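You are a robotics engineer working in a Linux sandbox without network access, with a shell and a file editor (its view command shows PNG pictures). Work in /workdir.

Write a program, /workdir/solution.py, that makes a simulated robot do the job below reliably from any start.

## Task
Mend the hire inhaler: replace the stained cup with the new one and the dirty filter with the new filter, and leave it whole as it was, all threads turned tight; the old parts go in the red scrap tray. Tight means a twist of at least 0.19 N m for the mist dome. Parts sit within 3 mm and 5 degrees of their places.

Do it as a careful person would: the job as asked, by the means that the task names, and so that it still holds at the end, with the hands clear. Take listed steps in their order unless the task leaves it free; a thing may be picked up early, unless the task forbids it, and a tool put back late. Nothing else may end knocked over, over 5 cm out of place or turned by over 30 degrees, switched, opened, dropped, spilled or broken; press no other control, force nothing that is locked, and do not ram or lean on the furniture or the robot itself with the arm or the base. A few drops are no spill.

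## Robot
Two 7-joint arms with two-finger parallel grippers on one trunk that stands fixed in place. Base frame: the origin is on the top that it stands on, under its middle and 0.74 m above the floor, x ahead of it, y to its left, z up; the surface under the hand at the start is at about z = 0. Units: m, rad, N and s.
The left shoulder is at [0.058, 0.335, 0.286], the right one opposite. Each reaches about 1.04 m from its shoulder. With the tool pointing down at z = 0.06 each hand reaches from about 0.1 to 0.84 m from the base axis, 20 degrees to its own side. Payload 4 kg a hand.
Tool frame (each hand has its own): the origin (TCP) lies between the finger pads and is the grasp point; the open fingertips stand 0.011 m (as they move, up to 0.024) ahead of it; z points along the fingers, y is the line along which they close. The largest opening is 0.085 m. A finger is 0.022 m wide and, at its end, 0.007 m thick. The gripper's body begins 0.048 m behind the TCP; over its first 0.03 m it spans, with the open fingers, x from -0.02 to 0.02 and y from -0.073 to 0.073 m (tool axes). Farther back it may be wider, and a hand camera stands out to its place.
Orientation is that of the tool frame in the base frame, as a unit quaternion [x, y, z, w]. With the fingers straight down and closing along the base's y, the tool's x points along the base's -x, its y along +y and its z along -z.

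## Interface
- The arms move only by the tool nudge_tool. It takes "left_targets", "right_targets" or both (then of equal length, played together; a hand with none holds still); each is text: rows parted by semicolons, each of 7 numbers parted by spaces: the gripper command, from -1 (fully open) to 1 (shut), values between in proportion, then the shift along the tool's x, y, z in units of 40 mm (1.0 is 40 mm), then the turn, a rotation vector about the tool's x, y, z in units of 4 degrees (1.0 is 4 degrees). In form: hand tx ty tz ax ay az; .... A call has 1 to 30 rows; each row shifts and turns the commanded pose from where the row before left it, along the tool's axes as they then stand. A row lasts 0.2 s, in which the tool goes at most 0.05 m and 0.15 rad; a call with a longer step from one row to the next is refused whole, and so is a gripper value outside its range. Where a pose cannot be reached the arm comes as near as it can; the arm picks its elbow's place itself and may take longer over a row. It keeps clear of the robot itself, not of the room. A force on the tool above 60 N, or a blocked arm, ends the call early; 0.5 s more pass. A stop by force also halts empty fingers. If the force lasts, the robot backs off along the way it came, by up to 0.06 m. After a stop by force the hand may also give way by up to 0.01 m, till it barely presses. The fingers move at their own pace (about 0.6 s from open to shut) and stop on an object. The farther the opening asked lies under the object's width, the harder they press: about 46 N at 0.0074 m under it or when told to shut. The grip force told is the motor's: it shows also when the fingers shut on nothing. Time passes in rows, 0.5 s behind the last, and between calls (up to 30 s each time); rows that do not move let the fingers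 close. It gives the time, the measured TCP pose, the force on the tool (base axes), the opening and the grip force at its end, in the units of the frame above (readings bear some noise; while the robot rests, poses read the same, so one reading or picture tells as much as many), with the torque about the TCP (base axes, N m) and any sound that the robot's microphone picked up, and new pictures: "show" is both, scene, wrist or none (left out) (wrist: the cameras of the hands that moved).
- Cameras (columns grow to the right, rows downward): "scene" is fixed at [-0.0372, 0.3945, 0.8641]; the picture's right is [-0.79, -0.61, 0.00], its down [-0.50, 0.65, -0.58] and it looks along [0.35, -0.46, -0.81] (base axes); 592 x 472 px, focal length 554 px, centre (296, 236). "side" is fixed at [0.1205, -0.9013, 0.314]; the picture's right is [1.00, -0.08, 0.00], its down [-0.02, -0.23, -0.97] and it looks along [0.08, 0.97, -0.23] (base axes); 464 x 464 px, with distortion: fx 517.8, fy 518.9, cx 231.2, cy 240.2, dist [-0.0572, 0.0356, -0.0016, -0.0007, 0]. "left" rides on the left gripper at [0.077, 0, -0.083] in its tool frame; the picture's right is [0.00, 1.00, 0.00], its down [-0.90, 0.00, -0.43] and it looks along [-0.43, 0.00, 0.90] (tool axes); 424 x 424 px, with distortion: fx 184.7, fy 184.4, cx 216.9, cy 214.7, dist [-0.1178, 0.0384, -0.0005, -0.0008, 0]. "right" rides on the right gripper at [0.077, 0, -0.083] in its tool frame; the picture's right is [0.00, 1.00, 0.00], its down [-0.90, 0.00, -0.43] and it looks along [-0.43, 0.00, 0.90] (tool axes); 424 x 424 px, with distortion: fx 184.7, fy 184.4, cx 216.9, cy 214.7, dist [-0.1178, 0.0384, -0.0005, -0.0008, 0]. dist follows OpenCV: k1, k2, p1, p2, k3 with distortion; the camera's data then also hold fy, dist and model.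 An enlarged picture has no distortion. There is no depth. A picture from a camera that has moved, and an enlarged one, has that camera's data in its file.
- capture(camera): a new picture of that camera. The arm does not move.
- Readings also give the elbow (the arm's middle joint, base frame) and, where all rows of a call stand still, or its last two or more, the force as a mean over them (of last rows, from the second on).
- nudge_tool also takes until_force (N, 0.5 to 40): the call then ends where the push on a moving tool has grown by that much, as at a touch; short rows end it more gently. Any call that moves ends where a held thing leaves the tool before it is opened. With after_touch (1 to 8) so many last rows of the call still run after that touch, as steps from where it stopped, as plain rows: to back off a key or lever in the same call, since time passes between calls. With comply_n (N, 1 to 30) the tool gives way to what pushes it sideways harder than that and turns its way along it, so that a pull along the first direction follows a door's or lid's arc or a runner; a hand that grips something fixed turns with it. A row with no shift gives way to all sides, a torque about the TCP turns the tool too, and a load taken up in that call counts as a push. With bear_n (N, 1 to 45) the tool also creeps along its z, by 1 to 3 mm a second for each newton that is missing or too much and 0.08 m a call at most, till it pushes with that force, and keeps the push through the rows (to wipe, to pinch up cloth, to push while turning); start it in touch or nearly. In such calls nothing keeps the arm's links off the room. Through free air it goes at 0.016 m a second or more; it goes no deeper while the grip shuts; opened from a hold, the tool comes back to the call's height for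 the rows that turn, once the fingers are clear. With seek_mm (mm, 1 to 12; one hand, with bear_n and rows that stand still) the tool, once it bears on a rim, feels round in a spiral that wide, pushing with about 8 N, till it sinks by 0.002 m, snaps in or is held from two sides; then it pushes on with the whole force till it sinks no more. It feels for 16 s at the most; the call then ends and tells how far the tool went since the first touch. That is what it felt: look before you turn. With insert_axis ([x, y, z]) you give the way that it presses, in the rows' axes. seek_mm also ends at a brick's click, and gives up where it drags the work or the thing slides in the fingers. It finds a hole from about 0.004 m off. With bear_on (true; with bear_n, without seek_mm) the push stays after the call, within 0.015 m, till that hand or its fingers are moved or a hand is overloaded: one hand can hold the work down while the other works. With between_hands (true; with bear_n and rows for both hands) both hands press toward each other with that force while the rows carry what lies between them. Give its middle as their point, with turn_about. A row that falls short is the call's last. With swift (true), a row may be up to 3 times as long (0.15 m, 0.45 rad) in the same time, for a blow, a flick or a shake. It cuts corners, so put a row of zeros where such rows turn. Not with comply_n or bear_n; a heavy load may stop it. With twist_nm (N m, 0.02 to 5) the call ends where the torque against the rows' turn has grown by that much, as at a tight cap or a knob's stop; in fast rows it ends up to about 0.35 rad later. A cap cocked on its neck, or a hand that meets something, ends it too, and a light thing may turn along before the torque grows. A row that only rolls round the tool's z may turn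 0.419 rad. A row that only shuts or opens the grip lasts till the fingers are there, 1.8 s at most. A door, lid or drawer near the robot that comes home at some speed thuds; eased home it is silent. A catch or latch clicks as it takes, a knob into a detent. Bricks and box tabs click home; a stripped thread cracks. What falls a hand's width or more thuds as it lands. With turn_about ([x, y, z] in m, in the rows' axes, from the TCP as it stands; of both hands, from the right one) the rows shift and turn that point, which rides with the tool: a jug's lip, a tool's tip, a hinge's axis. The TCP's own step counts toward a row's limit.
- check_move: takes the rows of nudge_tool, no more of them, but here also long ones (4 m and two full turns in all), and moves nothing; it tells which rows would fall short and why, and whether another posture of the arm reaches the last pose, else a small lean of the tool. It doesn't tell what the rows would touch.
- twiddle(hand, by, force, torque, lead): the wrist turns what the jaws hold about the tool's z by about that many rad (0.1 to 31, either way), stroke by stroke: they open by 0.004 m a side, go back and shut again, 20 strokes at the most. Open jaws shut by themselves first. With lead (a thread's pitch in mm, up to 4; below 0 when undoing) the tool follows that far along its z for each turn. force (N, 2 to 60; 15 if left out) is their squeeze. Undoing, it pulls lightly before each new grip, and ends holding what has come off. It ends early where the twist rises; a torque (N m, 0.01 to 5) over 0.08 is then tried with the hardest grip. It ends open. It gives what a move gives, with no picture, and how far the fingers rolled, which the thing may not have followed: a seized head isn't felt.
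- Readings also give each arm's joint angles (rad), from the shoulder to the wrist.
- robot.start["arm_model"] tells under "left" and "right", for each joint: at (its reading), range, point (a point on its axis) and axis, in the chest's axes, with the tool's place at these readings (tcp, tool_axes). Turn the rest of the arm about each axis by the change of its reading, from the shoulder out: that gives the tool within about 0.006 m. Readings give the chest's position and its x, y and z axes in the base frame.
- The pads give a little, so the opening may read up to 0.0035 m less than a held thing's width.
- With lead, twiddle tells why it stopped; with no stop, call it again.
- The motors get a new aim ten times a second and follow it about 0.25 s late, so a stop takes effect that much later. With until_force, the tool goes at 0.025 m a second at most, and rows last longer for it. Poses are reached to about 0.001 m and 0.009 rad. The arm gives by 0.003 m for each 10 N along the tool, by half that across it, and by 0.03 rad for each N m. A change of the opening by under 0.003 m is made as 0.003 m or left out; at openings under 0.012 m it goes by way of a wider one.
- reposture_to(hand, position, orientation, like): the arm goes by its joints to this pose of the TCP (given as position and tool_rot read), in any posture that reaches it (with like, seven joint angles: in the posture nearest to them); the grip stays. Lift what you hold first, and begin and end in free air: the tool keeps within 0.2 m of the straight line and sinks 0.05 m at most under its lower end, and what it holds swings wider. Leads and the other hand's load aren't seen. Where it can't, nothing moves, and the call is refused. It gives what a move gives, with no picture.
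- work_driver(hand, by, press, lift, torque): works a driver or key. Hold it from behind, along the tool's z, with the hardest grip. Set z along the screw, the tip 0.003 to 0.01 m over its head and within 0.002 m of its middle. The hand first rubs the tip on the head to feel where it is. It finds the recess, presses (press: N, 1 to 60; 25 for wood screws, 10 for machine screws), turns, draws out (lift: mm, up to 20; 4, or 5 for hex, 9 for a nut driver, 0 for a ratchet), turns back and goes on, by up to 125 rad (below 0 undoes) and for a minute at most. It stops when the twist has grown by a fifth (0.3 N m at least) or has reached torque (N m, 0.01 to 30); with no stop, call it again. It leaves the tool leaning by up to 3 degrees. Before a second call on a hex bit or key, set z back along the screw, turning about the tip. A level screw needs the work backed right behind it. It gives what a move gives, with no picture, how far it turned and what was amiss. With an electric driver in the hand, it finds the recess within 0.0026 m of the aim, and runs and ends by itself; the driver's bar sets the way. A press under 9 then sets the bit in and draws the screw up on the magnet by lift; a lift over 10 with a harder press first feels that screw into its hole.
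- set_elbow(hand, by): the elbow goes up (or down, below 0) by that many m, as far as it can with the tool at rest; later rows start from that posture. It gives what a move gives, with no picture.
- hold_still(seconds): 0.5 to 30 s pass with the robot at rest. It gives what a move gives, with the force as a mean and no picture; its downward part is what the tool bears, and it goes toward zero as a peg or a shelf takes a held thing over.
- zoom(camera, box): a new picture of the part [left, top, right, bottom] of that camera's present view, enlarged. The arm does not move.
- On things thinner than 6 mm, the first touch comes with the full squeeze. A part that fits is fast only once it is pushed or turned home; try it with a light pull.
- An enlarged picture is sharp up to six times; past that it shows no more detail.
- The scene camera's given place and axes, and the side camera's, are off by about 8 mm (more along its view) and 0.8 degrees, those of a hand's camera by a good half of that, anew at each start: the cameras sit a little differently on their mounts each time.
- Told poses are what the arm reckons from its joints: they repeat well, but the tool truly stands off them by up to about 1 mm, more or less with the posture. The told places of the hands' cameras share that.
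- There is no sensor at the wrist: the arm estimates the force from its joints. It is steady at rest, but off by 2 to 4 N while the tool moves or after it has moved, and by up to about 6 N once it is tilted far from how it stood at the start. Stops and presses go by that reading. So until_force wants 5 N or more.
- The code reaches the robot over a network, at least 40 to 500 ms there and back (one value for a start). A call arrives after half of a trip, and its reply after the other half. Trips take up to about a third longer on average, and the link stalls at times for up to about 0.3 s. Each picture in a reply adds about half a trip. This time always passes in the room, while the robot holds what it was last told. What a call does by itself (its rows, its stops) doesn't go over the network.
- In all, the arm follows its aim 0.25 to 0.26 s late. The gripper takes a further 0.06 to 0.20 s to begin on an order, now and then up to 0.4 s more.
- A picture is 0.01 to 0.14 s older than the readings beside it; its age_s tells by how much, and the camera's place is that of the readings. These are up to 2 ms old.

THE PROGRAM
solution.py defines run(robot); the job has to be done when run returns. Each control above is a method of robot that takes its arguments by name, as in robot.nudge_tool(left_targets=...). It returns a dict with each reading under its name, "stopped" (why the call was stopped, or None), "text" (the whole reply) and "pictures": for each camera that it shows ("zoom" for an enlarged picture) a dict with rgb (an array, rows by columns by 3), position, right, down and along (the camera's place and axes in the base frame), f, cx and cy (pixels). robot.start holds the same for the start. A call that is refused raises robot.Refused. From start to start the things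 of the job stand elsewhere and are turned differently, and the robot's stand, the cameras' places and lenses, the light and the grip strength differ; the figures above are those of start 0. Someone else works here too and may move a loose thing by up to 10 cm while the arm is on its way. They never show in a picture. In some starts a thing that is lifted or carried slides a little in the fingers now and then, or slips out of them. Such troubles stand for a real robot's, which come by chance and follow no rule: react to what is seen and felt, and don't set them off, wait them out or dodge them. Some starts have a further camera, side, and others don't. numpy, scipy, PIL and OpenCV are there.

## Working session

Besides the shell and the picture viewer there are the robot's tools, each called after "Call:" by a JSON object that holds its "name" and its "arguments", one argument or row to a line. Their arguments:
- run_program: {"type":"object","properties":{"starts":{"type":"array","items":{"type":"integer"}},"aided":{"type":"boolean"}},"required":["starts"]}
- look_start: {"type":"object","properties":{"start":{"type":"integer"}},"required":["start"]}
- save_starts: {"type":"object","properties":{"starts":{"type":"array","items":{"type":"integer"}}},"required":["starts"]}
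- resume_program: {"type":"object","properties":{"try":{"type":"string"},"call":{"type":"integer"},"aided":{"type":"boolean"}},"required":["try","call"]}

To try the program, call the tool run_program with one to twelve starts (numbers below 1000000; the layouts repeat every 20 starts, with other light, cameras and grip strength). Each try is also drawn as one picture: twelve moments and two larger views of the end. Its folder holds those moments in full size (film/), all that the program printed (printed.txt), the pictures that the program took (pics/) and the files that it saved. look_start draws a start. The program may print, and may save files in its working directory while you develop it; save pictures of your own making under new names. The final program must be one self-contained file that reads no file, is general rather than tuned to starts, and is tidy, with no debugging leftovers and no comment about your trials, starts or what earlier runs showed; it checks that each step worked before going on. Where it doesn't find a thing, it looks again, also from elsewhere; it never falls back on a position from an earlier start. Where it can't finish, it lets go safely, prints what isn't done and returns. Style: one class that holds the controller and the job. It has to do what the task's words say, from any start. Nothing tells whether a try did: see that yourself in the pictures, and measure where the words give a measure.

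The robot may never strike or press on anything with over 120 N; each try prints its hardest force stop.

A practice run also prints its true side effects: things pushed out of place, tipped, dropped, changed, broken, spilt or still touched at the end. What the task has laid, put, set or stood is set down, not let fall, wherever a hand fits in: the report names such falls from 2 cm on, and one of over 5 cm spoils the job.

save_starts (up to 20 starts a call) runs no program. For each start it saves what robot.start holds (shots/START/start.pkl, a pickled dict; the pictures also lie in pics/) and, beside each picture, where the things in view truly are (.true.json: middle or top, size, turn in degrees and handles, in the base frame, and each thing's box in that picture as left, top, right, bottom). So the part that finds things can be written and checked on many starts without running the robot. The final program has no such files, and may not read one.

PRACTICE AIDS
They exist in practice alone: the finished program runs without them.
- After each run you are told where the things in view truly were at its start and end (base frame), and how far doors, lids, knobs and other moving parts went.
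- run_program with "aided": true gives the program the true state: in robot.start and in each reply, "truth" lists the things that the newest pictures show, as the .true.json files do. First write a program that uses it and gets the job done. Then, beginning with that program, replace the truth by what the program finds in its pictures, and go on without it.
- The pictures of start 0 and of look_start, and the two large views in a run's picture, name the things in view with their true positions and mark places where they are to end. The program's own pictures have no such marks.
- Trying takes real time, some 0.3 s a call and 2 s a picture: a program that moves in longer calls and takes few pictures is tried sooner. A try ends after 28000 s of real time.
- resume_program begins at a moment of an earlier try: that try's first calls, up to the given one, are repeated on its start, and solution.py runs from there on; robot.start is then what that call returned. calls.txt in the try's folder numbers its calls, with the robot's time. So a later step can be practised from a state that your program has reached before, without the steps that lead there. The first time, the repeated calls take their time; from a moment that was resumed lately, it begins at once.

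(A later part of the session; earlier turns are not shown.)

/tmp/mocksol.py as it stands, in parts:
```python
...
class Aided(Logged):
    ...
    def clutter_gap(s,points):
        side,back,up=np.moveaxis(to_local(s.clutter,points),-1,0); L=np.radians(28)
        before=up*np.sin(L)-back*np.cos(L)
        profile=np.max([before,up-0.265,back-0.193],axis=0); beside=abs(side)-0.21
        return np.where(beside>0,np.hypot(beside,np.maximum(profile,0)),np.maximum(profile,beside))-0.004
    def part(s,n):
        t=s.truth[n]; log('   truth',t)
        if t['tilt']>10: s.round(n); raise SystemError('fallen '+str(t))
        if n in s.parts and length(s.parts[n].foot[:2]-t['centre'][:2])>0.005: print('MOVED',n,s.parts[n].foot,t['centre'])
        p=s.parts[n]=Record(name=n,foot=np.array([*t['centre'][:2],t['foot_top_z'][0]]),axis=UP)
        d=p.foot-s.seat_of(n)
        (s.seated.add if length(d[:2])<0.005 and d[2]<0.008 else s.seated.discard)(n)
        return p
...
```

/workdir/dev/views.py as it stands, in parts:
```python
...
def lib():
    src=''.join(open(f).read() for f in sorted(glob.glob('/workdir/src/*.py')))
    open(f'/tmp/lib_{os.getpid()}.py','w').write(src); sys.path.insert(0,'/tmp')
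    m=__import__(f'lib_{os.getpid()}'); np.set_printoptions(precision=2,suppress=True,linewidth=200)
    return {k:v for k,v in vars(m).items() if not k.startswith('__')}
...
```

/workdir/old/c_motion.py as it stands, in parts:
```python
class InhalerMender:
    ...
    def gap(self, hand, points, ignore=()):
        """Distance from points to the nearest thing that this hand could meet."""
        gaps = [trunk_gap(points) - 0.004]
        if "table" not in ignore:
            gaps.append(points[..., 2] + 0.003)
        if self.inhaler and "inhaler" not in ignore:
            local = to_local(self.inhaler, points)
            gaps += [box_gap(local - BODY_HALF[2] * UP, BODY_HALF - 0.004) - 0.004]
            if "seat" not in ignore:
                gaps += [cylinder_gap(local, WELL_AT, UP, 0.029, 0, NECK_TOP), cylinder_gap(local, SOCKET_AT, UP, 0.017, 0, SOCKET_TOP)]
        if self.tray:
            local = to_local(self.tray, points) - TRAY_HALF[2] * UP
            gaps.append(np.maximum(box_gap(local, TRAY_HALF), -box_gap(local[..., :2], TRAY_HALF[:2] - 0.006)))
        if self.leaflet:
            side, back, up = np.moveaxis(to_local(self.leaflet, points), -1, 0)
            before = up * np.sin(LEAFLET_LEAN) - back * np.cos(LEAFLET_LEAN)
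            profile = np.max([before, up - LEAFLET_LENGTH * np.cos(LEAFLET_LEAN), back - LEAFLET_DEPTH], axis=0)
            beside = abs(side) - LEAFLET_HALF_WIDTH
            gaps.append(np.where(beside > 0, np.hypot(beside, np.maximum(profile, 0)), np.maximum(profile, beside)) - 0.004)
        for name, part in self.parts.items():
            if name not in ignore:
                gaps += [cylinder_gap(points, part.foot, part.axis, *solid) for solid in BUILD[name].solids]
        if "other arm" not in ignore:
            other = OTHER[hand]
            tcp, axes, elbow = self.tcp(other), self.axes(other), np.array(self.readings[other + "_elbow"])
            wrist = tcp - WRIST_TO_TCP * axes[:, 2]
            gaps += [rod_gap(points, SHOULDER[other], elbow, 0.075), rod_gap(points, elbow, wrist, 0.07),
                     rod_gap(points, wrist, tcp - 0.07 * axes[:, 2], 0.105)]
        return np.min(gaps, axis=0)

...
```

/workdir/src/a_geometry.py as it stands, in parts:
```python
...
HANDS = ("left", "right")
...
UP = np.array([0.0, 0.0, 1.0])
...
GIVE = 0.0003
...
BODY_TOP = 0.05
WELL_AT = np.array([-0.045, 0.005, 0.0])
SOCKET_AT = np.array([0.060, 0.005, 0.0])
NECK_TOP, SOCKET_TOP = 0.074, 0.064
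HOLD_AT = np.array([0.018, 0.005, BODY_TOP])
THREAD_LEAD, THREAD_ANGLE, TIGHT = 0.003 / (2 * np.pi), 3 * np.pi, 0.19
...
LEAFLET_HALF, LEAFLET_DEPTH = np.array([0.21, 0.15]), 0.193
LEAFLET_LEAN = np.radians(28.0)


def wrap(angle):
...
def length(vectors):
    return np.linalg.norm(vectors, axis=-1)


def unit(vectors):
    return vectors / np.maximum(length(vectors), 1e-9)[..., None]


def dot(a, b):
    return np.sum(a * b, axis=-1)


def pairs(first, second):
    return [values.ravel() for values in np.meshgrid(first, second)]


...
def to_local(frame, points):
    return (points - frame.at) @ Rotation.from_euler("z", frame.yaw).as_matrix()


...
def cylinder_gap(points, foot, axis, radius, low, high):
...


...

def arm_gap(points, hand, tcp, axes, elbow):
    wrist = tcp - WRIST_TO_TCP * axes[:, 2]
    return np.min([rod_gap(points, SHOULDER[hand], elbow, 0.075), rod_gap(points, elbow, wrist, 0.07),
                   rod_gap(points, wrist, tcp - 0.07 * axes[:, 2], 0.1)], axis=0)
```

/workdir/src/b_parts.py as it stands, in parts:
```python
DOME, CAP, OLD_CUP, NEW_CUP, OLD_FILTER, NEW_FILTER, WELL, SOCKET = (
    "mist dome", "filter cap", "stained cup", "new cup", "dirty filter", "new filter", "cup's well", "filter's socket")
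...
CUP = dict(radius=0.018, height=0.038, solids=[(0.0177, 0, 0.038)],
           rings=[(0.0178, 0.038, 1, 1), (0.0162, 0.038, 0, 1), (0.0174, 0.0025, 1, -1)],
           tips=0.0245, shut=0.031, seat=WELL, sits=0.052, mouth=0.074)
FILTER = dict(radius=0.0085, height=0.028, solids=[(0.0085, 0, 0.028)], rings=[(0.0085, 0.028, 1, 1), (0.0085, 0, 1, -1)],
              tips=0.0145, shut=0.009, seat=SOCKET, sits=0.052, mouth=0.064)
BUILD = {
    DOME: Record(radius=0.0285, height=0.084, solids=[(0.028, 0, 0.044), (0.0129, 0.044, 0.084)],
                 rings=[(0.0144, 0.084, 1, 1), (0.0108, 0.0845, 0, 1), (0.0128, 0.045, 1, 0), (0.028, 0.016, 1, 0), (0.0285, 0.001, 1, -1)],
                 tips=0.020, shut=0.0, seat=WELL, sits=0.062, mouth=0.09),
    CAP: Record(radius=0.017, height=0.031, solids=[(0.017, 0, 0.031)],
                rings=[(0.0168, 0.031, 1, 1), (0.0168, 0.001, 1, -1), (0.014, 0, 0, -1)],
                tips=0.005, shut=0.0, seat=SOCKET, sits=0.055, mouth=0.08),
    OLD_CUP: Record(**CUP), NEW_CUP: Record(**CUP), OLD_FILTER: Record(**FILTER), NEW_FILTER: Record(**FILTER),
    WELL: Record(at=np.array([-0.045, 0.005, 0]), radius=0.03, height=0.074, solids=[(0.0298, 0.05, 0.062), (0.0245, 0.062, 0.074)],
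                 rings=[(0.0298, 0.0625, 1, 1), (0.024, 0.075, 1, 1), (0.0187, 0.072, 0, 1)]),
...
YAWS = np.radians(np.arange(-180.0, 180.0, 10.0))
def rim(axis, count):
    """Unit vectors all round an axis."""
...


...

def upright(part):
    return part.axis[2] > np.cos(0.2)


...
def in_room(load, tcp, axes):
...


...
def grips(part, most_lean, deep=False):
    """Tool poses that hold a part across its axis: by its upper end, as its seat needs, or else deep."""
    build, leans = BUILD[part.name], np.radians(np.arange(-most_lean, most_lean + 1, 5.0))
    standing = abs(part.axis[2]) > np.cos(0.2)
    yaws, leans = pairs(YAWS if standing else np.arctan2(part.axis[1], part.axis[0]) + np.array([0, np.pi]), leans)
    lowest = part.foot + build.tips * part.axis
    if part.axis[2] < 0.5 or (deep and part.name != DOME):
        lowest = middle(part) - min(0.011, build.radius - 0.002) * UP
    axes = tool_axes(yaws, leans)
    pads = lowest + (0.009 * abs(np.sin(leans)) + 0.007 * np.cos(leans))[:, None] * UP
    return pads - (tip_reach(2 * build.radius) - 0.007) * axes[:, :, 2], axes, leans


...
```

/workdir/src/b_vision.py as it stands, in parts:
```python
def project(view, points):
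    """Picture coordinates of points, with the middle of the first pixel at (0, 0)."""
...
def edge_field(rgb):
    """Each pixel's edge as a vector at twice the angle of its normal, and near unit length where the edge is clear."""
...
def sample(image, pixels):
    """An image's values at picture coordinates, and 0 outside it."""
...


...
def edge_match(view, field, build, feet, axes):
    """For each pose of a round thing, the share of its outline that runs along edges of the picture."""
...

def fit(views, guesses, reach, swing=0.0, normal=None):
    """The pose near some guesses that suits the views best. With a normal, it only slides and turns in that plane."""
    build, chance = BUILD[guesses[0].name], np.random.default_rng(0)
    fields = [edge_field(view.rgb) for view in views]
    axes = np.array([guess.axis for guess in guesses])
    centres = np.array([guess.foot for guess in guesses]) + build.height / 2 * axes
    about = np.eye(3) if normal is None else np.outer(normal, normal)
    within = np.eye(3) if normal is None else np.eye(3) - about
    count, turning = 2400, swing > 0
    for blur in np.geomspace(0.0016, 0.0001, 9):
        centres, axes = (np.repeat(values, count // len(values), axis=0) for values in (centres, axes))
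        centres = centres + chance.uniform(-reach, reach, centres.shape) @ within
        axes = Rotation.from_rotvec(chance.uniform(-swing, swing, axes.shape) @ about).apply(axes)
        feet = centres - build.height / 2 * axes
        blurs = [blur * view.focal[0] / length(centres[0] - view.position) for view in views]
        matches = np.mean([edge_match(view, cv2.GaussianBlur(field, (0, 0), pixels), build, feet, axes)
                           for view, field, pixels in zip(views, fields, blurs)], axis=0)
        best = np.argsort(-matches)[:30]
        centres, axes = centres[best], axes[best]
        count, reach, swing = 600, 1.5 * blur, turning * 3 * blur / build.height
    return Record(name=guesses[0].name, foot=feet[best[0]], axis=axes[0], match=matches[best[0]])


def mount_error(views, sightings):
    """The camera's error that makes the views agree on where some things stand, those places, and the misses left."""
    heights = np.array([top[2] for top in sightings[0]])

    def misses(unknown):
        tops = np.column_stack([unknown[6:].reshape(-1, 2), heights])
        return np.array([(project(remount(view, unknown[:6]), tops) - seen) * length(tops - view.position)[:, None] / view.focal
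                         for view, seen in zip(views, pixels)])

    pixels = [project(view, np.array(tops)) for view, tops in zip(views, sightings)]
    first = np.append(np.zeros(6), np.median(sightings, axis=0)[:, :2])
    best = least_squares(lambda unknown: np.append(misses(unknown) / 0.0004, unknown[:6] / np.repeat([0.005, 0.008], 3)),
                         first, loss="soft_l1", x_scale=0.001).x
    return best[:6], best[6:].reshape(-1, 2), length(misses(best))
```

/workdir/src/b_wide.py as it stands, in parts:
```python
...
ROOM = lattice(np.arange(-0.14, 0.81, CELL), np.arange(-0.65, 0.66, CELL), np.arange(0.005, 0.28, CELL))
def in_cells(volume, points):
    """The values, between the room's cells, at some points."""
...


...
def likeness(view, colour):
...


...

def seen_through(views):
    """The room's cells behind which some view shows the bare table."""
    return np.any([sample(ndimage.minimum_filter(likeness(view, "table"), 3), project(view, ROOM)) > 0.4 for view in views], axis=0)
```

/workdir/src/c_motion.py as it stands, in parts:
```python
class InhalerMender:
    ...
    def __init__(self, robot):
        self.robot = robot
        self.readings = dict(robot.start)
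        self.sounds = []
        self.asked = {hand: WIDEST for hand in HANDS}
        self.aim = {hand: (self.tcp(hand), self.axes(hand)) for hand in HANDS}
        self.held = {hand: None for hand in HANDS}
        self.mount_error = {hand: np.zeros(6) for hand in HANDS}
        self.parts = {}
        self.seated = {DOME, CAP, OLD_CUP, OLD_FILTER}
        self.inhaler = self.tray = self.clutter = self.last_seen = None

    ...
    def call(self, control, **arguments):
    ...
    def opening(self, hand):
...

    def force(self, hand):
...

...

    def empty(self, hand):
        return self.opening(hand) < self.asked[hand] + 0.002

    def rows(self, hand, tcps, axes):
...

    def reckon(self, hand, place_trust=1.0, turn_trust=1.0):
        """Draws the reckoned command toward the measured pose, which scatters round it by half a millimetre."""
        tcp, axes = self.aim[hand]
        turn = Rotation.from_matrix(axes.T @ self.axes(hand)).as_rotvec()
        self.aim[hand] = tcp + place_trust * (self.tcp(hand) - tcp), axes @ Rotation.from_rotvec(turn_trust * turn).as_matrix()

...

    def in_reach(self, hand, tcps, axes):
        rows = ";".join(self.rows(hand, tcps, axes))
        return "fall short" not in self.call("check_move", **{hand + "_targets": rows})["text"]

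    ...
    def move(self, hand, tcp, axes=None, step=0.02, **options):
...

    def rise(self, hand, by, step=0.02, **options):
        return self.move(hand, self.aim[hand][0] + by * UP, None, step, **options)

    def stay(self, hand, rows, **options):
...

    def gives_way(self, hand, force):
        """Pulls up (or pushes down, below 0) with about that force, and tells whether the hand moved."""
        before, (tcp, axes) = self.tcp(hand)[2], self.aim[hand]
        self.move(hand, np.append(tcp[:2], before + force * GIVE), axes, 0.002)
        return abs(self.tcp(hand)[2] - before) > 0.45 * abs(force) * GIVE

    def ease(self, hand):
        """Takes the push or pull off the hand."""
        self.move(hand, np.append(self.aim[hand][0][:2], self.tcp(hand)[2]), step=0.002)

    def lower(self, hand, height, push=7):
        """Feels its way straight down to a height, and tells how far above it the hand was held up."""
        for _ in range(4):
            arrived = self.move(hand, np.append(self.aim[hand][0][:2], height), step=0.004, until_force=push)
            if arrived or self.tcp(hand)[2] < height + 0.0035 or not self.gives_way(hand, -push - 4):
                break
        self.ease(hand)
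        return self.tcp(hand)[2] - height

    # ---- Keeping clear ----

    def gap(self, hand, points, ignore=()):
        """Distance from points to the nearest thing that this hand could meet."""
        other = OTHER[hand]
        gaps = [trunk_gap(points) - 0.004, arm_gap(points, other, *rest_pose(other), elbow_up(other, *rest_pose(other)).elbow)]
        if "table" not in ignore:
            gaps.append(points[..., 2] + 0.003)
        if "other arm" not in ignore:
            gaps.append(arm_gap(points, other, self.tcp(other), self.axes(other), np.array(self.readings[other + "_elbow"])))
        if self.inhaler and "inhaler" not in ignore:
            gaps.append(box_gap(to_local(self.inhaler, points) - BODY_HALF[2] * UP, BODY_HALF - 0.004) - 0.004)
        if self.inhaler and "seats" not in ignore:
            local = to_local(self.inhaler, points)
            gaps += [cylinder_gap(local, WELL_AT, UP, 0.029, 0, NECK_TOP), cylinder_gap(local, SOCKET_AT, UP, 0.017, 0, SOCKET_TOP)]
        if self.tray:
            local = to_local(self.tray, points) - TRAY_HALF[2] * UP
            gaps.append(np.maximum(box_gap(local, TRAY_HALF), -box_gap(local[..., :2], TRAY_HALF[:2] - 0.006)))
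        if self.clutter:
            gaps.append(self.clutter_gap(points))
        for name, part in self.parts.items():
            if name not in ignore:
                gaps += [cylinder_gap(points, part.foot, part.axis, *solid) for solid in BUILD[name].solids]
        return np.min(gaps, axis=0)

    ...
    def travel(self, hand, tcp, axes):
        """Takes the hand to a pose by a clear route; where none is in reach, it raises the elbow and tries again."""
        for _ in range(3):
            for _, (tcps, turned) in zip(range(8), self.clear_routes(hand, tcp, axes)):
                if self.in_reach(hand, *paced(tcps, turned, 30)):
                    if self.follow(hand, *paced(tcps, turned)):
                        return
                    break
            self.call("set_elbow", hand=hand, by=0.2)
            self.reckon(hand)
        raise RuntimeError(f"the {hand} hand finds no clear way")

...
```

View /tmp/a.png

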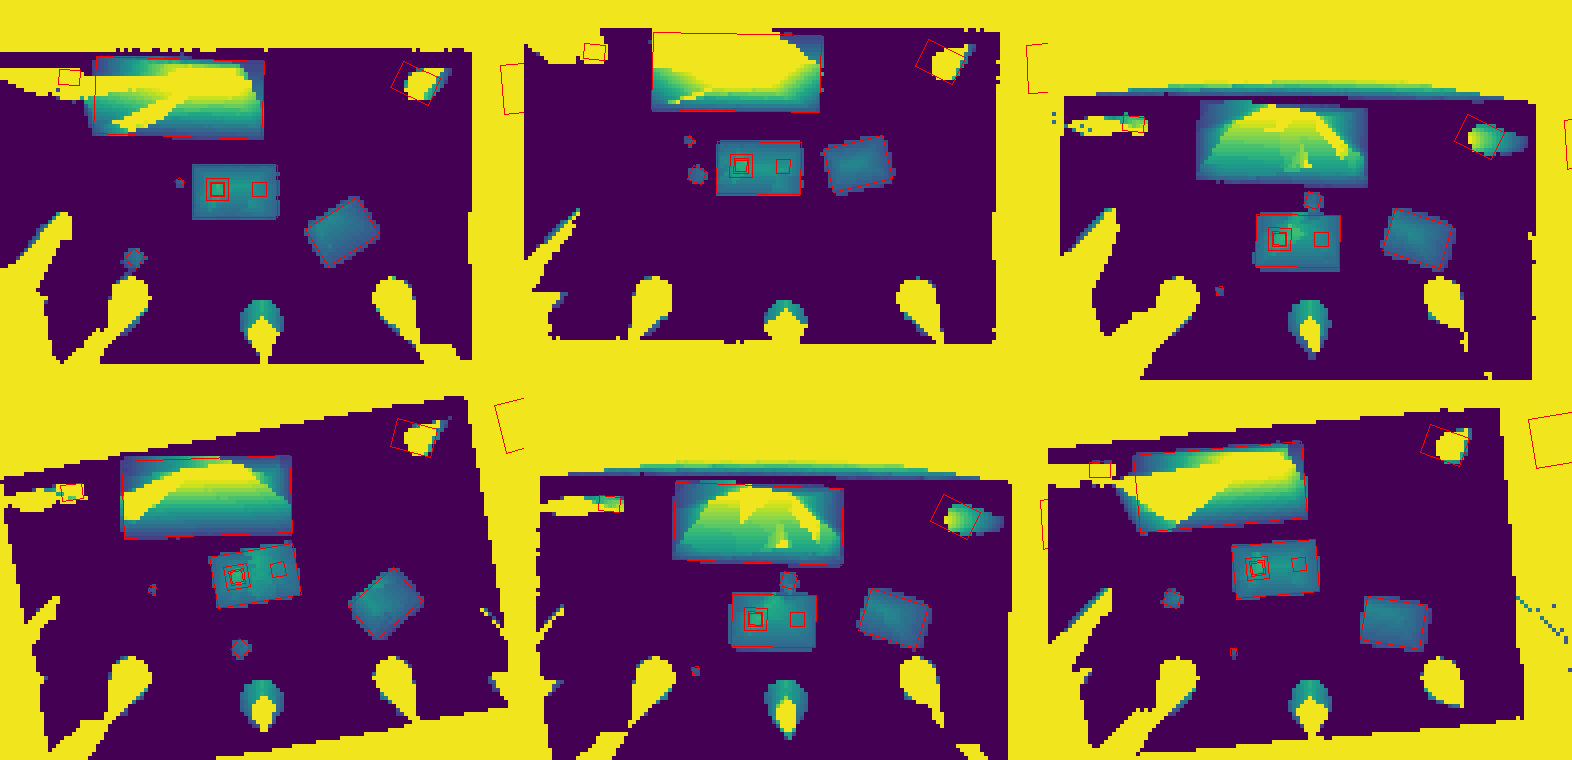

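```bash
cd /workdir && python3 - <<'EOF'
import re
def sub(p,a,b,c=1):
    s=open(p).read(); assert a in s,(p,a); open(p,'w').write(s.replace(a,b) if c==0 else s.replace(a,b,c))
A,P,VI,W,C,D,F=['/workdir/src/'+n for n in('a_geometry.py','b_parts.py','b_vision.py','b_wide.py','c_motion.py','d_looking.py','f_job.py')]
sub(A,'''WELL_AT = np.array([-0.045, 0.005, 0.0])
SOCKET_AT = np.array([0.060, 0.005, 0.0])
NECK_TOP, SOCKET_TOP = 0.074, 0.064
''','')
sub(A,'''def arm_gap(''','''def leaflet_gap(points):
    """Distance to the leaflet on its stand, in a frame at the middle of its lower edge."""
    side, back, up = np.moveaxis(points, -1, 0)
    before = up * np.sin(LEAFLET_LEAN) - back * np.cos(LEAFLET_LEAN)
    profile = np.max([before, up - CLUTTER_TOP, back - LEAFLET_DEPTH], axis=0)
    beside = abs(side) - LEAFLET_HALF[0]
    return np.where(beside > 0, np.hypot(beside, np.maximum(profile, 0)), np.maximum(profile, beside))


def arm_gap(''')
sub(A,"LEAFLET_LEAN = np.radians(28.0)\n","LEAFLET_LEAN = np.radians(28.0)\nCLUTTER_TOP = 0.265\n")
sub(P,'''    OLD_CUP: Record(**CUP), NEW_CUP: Record(**CUP), OLD_FILTER: Record(**FILTER), NEW_FILTER: Record(**FILTER),
''','''    OLD_CUP: Record(**CUP, colour="brown"), NEW_CUP: Record(**CUP, colour="green"),
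    OLD_FILTER: Record(**FILTER, colour="dark"), NEW_FILTER: Record(**FILTER, colour="white"),
''')
sub(P,"sits=0.062, mouth=0.09)","sits=0.062, mouth=0.09, colour=\"blue\")")
sub(P,"sits=0.055, mouth=0.08)","sits=0.055, mouth=0.08, colour=\"blue\")")
sub(P,'''def upright(part):''','''def top_of(part):
    return part.foot + BUILD[part.name].height * part.axis


def standing(name, foot):
    return Record(name=name, foot=foot, axis=UP)


def upright(part):''')
sub(P,"standing = abs(part.axis[2]) > np.cos(0.2)\n    yaws, leans = pairs(YAWS if standing else","on_end = abs(part.axis[2]) > np.cos(0.2)\n    yaws, leans = pairs(YAWS if on_end else")

s=open(VI).read()
i=s.index("def fit("); j=s.index("def mount_error(")
s=s[:i]+'''def fit(views, guess, reach, swing=0.0, slides=(1, 1, 1), turns=(1, 1, 1)):
    """The pose near one guess or many that suits the views best, found by sliding along and turning about the given axes."""
    build, chance = BUILD[guess.name], np.random.default_rng(0)
    fields = [edge_field(view.rgb) for view in views]
    axes = np.atleast_2d(guess.axis)
    centres = guess.foot + build.height / 2 * axes
    count, turning = max(2400, len(axes)), swing > 0
    for blur in np.geomspace(0.0016, 0.0001, 9):
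        centres, axes = (np.repeat(values, count // len(values), axis=0) for values in (centres, axes))
        centres = centres + chance.uniform(-reach, reach, centres.shape) * slides
        axes = Rotation.from_rotvec(chance.uniform(-swing, swing, axes.shape) * turns).apply(axes)
        feet, matches = centres - build.height / 2 * axes, np.zeros(len(axes))
        for view, field in zip(views, fields):
            field = cv2.GaussianBlur(field, (0, 0), blur * view.focal[0] / length(centres[0] - view.position))
            for some in np.array_split(np.arange(len(axes)), len(axes) // 600 + 1):
                matches[some] += edge_match(view, field, build, feet[some], axes[some]) / len(views)
        count = max(count // 4, 600)
        best = np.argsort(-matches)[:count // 20]
        centres, axes = centres[best], axes[best]
        reach, swing = 1.5 * blur, turning * 3 * blur / build.height
    return Record(name=guess.name, foot=feet[best[0]], axis=axes[0], match=matches[best[0]])


'''+s[j:]
open(VI,'w').write(s)

s=open(W).read()
i=s.index("def seen_through(")
s=s[:i]+'''def covered(views):
    """A plan of the room that marks where no view shows the bare table."""
    shown = [sample(ndimage.minimum_filter(likeness(view, "table"), 3), project(view, ROOM[:, :, :3])) for view in views]
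    return np.max(shown, axis=(0, 3))[..., None] < 0.4


def colour_share(views, part):
    """How much of a part, as it would show in some views, has its colour."""
    build = BUILD[part.name]
    radius, high = (build.radius, 0.014) if part.name == DOME else (0.8 * build.radius, build.height)
    points = part.foot + np.linspace(0.002, high, 5)[:, None, None] * part.axis + radius * rim(part.axis, 16)
    return np.mean([sample(likeness(view, build.colour), project(view, points)) for view in views])
'''
open(W,'w').write(s)

sub(C,'''        self.mount_error = {hand: np.zeros(6) for hand in HANDS}
''','''        self.touching = {hand: False for hand in HANDS}
        self.mount_errors, self.table_tints = {}, {}
''')
sub(C,"self.inhaler = self.tray = self.clutter = self.last_seen = None","self.inhaler = self.tray = self.leaflet = self.overview = self.clutter = self.last_seen = None")
s=open(C).read()
i=s.index("    def reckon("); j=s.index("    def in_reach(")
s=s[:i]+'''    def reckon(self, hand, doubt=0.0):
        """Draws the reckoned command toward the measured pose, which scatters round it by half a millimetre."""
        tcp, axes = self.aim[hand]
        turn = Rotation.from_matrix(self.axes(hand).T @ axes).as_rotvec()
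        self.aim[hand] = (self.tcp(hand) + np.clip(doubt * (tcp - self.tcp(hand)), -0.0006, 0.0006),
                          self.axes(hand) @ Rotation.from_rotvec(doubt * turn).as_matrix())

    def follow(self, hand, tcps, axes, **options):
        """Goes through poses, one to a row, and tells whether it got to the last."""
        rows, way, stopped = self.rows(hand, tcps, axes), tcps[-1] - self.aim[hand][0], False
        while rows and not stopped:
            reply = self.call("nudge_tool", **{hand + "_targets": ";".join(rows[:30])}, **options)
            rows, stopped = rows[30:], reply["stopped"] or "out of reach" in reply["text"]
        self.aim[hand] = tcps[-1], axes[-1]
        if stopped and "on the row's line" in reply["text"] and "until_force" in options:
            self.aim[hand] = tcps[-1] + dot(self.tcp(hand) - tcps[-1], unit(way)) * unit(way), axes[-1]
        elif stopped or "bear_n" in options:
            self.reckon(hand)
        elif not self.touching[hand]:
            self.reckon(hand, np.clip(1 - length(way) / 0.3, 0.3, 0.7))
        load = self.held[hand]
        if load and (not self.holds(hand, load.name) or "left the tool" in reply["text"]):
            self.held[hand] = None
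            self.lose(in_room(load, self.tcp(hand), self.axes(hand)))
            raise RuntimeError(f"the {load.name} slipped out of the fingers")
        return not stopped

'''+s[j:]
open(C,'w').write(s)
sub(C,'''    def empty(self, hand):
        return self.opening(hand) < self.asked[hand] + 0.002
''','''    def holds(self, hand, name):
        return self.opening(hand) > self.asked[hand] + 0.002 and abs(self.opening(hand) - 2 * BUILD[name].radius) < 0.006
''')
sub(C,'''    def rise(self, hand, by, step=0.02, **options):
        return self.move(hand, self.aim[hand][0] + by * UP, None, step, **options)
''','''    def rise(self, hand, by, step=0.02):
        self.touching[hand] = False
        self.move(hand, self.aim[hand][0] + by * UP, None, step)
''')
sub(C,'''        for _ in range(4):
            arrived = self.move(hand, np.append(self.aim[hand][0][:2], height), step=0.004, until_force=push)
            if arrived or self.tcp(hand)[2] < height + 0.0035 or not self.gives_way(hand, -push - 4):
                break
        self.ease(hand)
''','''        self.touching[hand] = True
        for _ in range(4):
            arrived = self.move(hand, np.append(self.aim[hand][0][:2], height), step=0.004, until_force=push)
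            if arrived or self.tcp(hand)[2] < height + 0.0035 or not self.gives_way(hand, push + 4):
                break
        self.ease(hand)
''')
s=open(C).read()
i=s.index("    def gives_way("); j=s.index("    def lower(")
s=s[:i]+'''    def gives_way(self, hand, force):
        """Pushes down with about that force, and tells whether the hand sank."""
        before = self.tcp(hand)[2]
        self.move(hand, np.append(self.aim[hand][0][:2], before - force * GIVE), step=0.002)
        return before - self.tcp(hand)[2] > 0.45 * force * GIVE

    def comes_off(self, hand, most):
        """Pulls up harder and harder, up to that force, and tells whether the part in the fingers came along."""
        before, (tcp, axes) = self.tcp(hand)[2], self.aim[hand]
        for lift in np.arange(0.002, most * GIVE + 0.009, 0.0015):
            self.move(hand, tcp + lift * UP, axes, 0.001)
            if self.tcp(hand)[2] > before + 0.003 and self.force(hand)[2] > -6:
                return True
            if self.force(hand)[2] < -most:
                break
        self.move(hand, self.aim[hand][0] + self.force(hand)[2] * GIVE * UP, axes, 0.002)
        return False

    def ease(self, hand):
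        """Takes the push off the hand."""
        if self.tcp(hand)[2] > self.aim[hand][0][2] + 0.001:
            self.move(hand, np.append(self.aim[hand][0][:2], self.tcp(hand)[2]), step=0.002)

'''+s[j:]
open(C,'w').write(s)
sub(C,'''            local = to_local(self.inhaler, points)
            gaps += [cylinder_gap(local, WELL_AT, UP, 0.029, 0, NECK_TOP), cylinder_gap(local, SOCKET_AT, UP, 0.017, 0, SOCKET_TOP)]
''','''            local = to_local(self.inhaler, points)
            gaps += [cylinder_gap(local, seat.at, UP, seat.radius - 0.0015, 0, seat.height) for seat in (BUILD[WELL], BUILD[SOCKET])]
''')
sub(C,'''        if self.clutter:
            gaps.append(self.clutter_gap(points))
''','''        if self.leaflet:
            gaps.append(leaflet_gap(to_local(self.leaflet, points)) - 0.005)
        if self.clutter is not None and "clutter" not in ignore:
            gaps.append(np.maximum(in_cells(self.clutter, points), points[..., 2] - CLUTTER_TOP))
''')
sub(C,'''        for _ in range(3):
            for _, (tcps, turned)''','''        self.touching[hand] = False
        for _ in range(3):
            for _, (tcps, turned)''')
EOF
grep -h -o "left the tool[^\"']*" runs/02*/log.txt | sort | uniq -c; grep -h "left the tool" runs/02*/log.txt | head -3 | cut -c1-400; grep -h -o "heard:[^\"']*" runs/02*/log.txt | sed 's/[0-9.]\+/N/g' | sort | uniq -c
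```

```text
      6 left the tool; the commanded pose is now the measured one
360 put_cap_on/insert/peer/travel t=551 r p=[ 0.2861 -0.0523  0.1563] y=47.9 l=-0.4 F=[-0.3, -0.2, 1.0] T=[-0.02, -0.1, 0.07] o=0.0 gf=29.0 q=[0.4, 0.4, -0.7, 2.0, 0.3, 0.8, -0.4]  ['heard: thud', 'stopped in row 9 (right hand): the held thing left the tool; the commanded pose is now the measured one']
128 take_dome_off/park/set_down/travel t=212 r p=[0.1175 0.1087 0.0767] y=80.2 l=0.0 F=[-2.7, -0.2, 1.1] T=[0.1, -0.38, 0.01] o=0.044 gf=2.2 q=[1.9, 0.7, 0.7, 1.9, -0.6, 0.8, 0.5]  ['stopped in row 5 (right hand): the held thing left the tool; the commanded pose is now the measured one']
403 fit/insert/travel t=656 l p=[0.3022 0.0046 0.1234] y=-50.2 l=5.2 F=[-0.2, -0.2, 0.5] T=[0.02, -0.05, -0.02] o=0.0092 gf=0.2 q=[0.7, 0.5, -0.3, 1.8, 0.2, 0.9, -0.2]  ['stopped in row 7 (left hand): the held thing left the tool; the commanded pose is now the measured one']
     17 heard: pop
     13 heard: snap
      2 heard: thud
```

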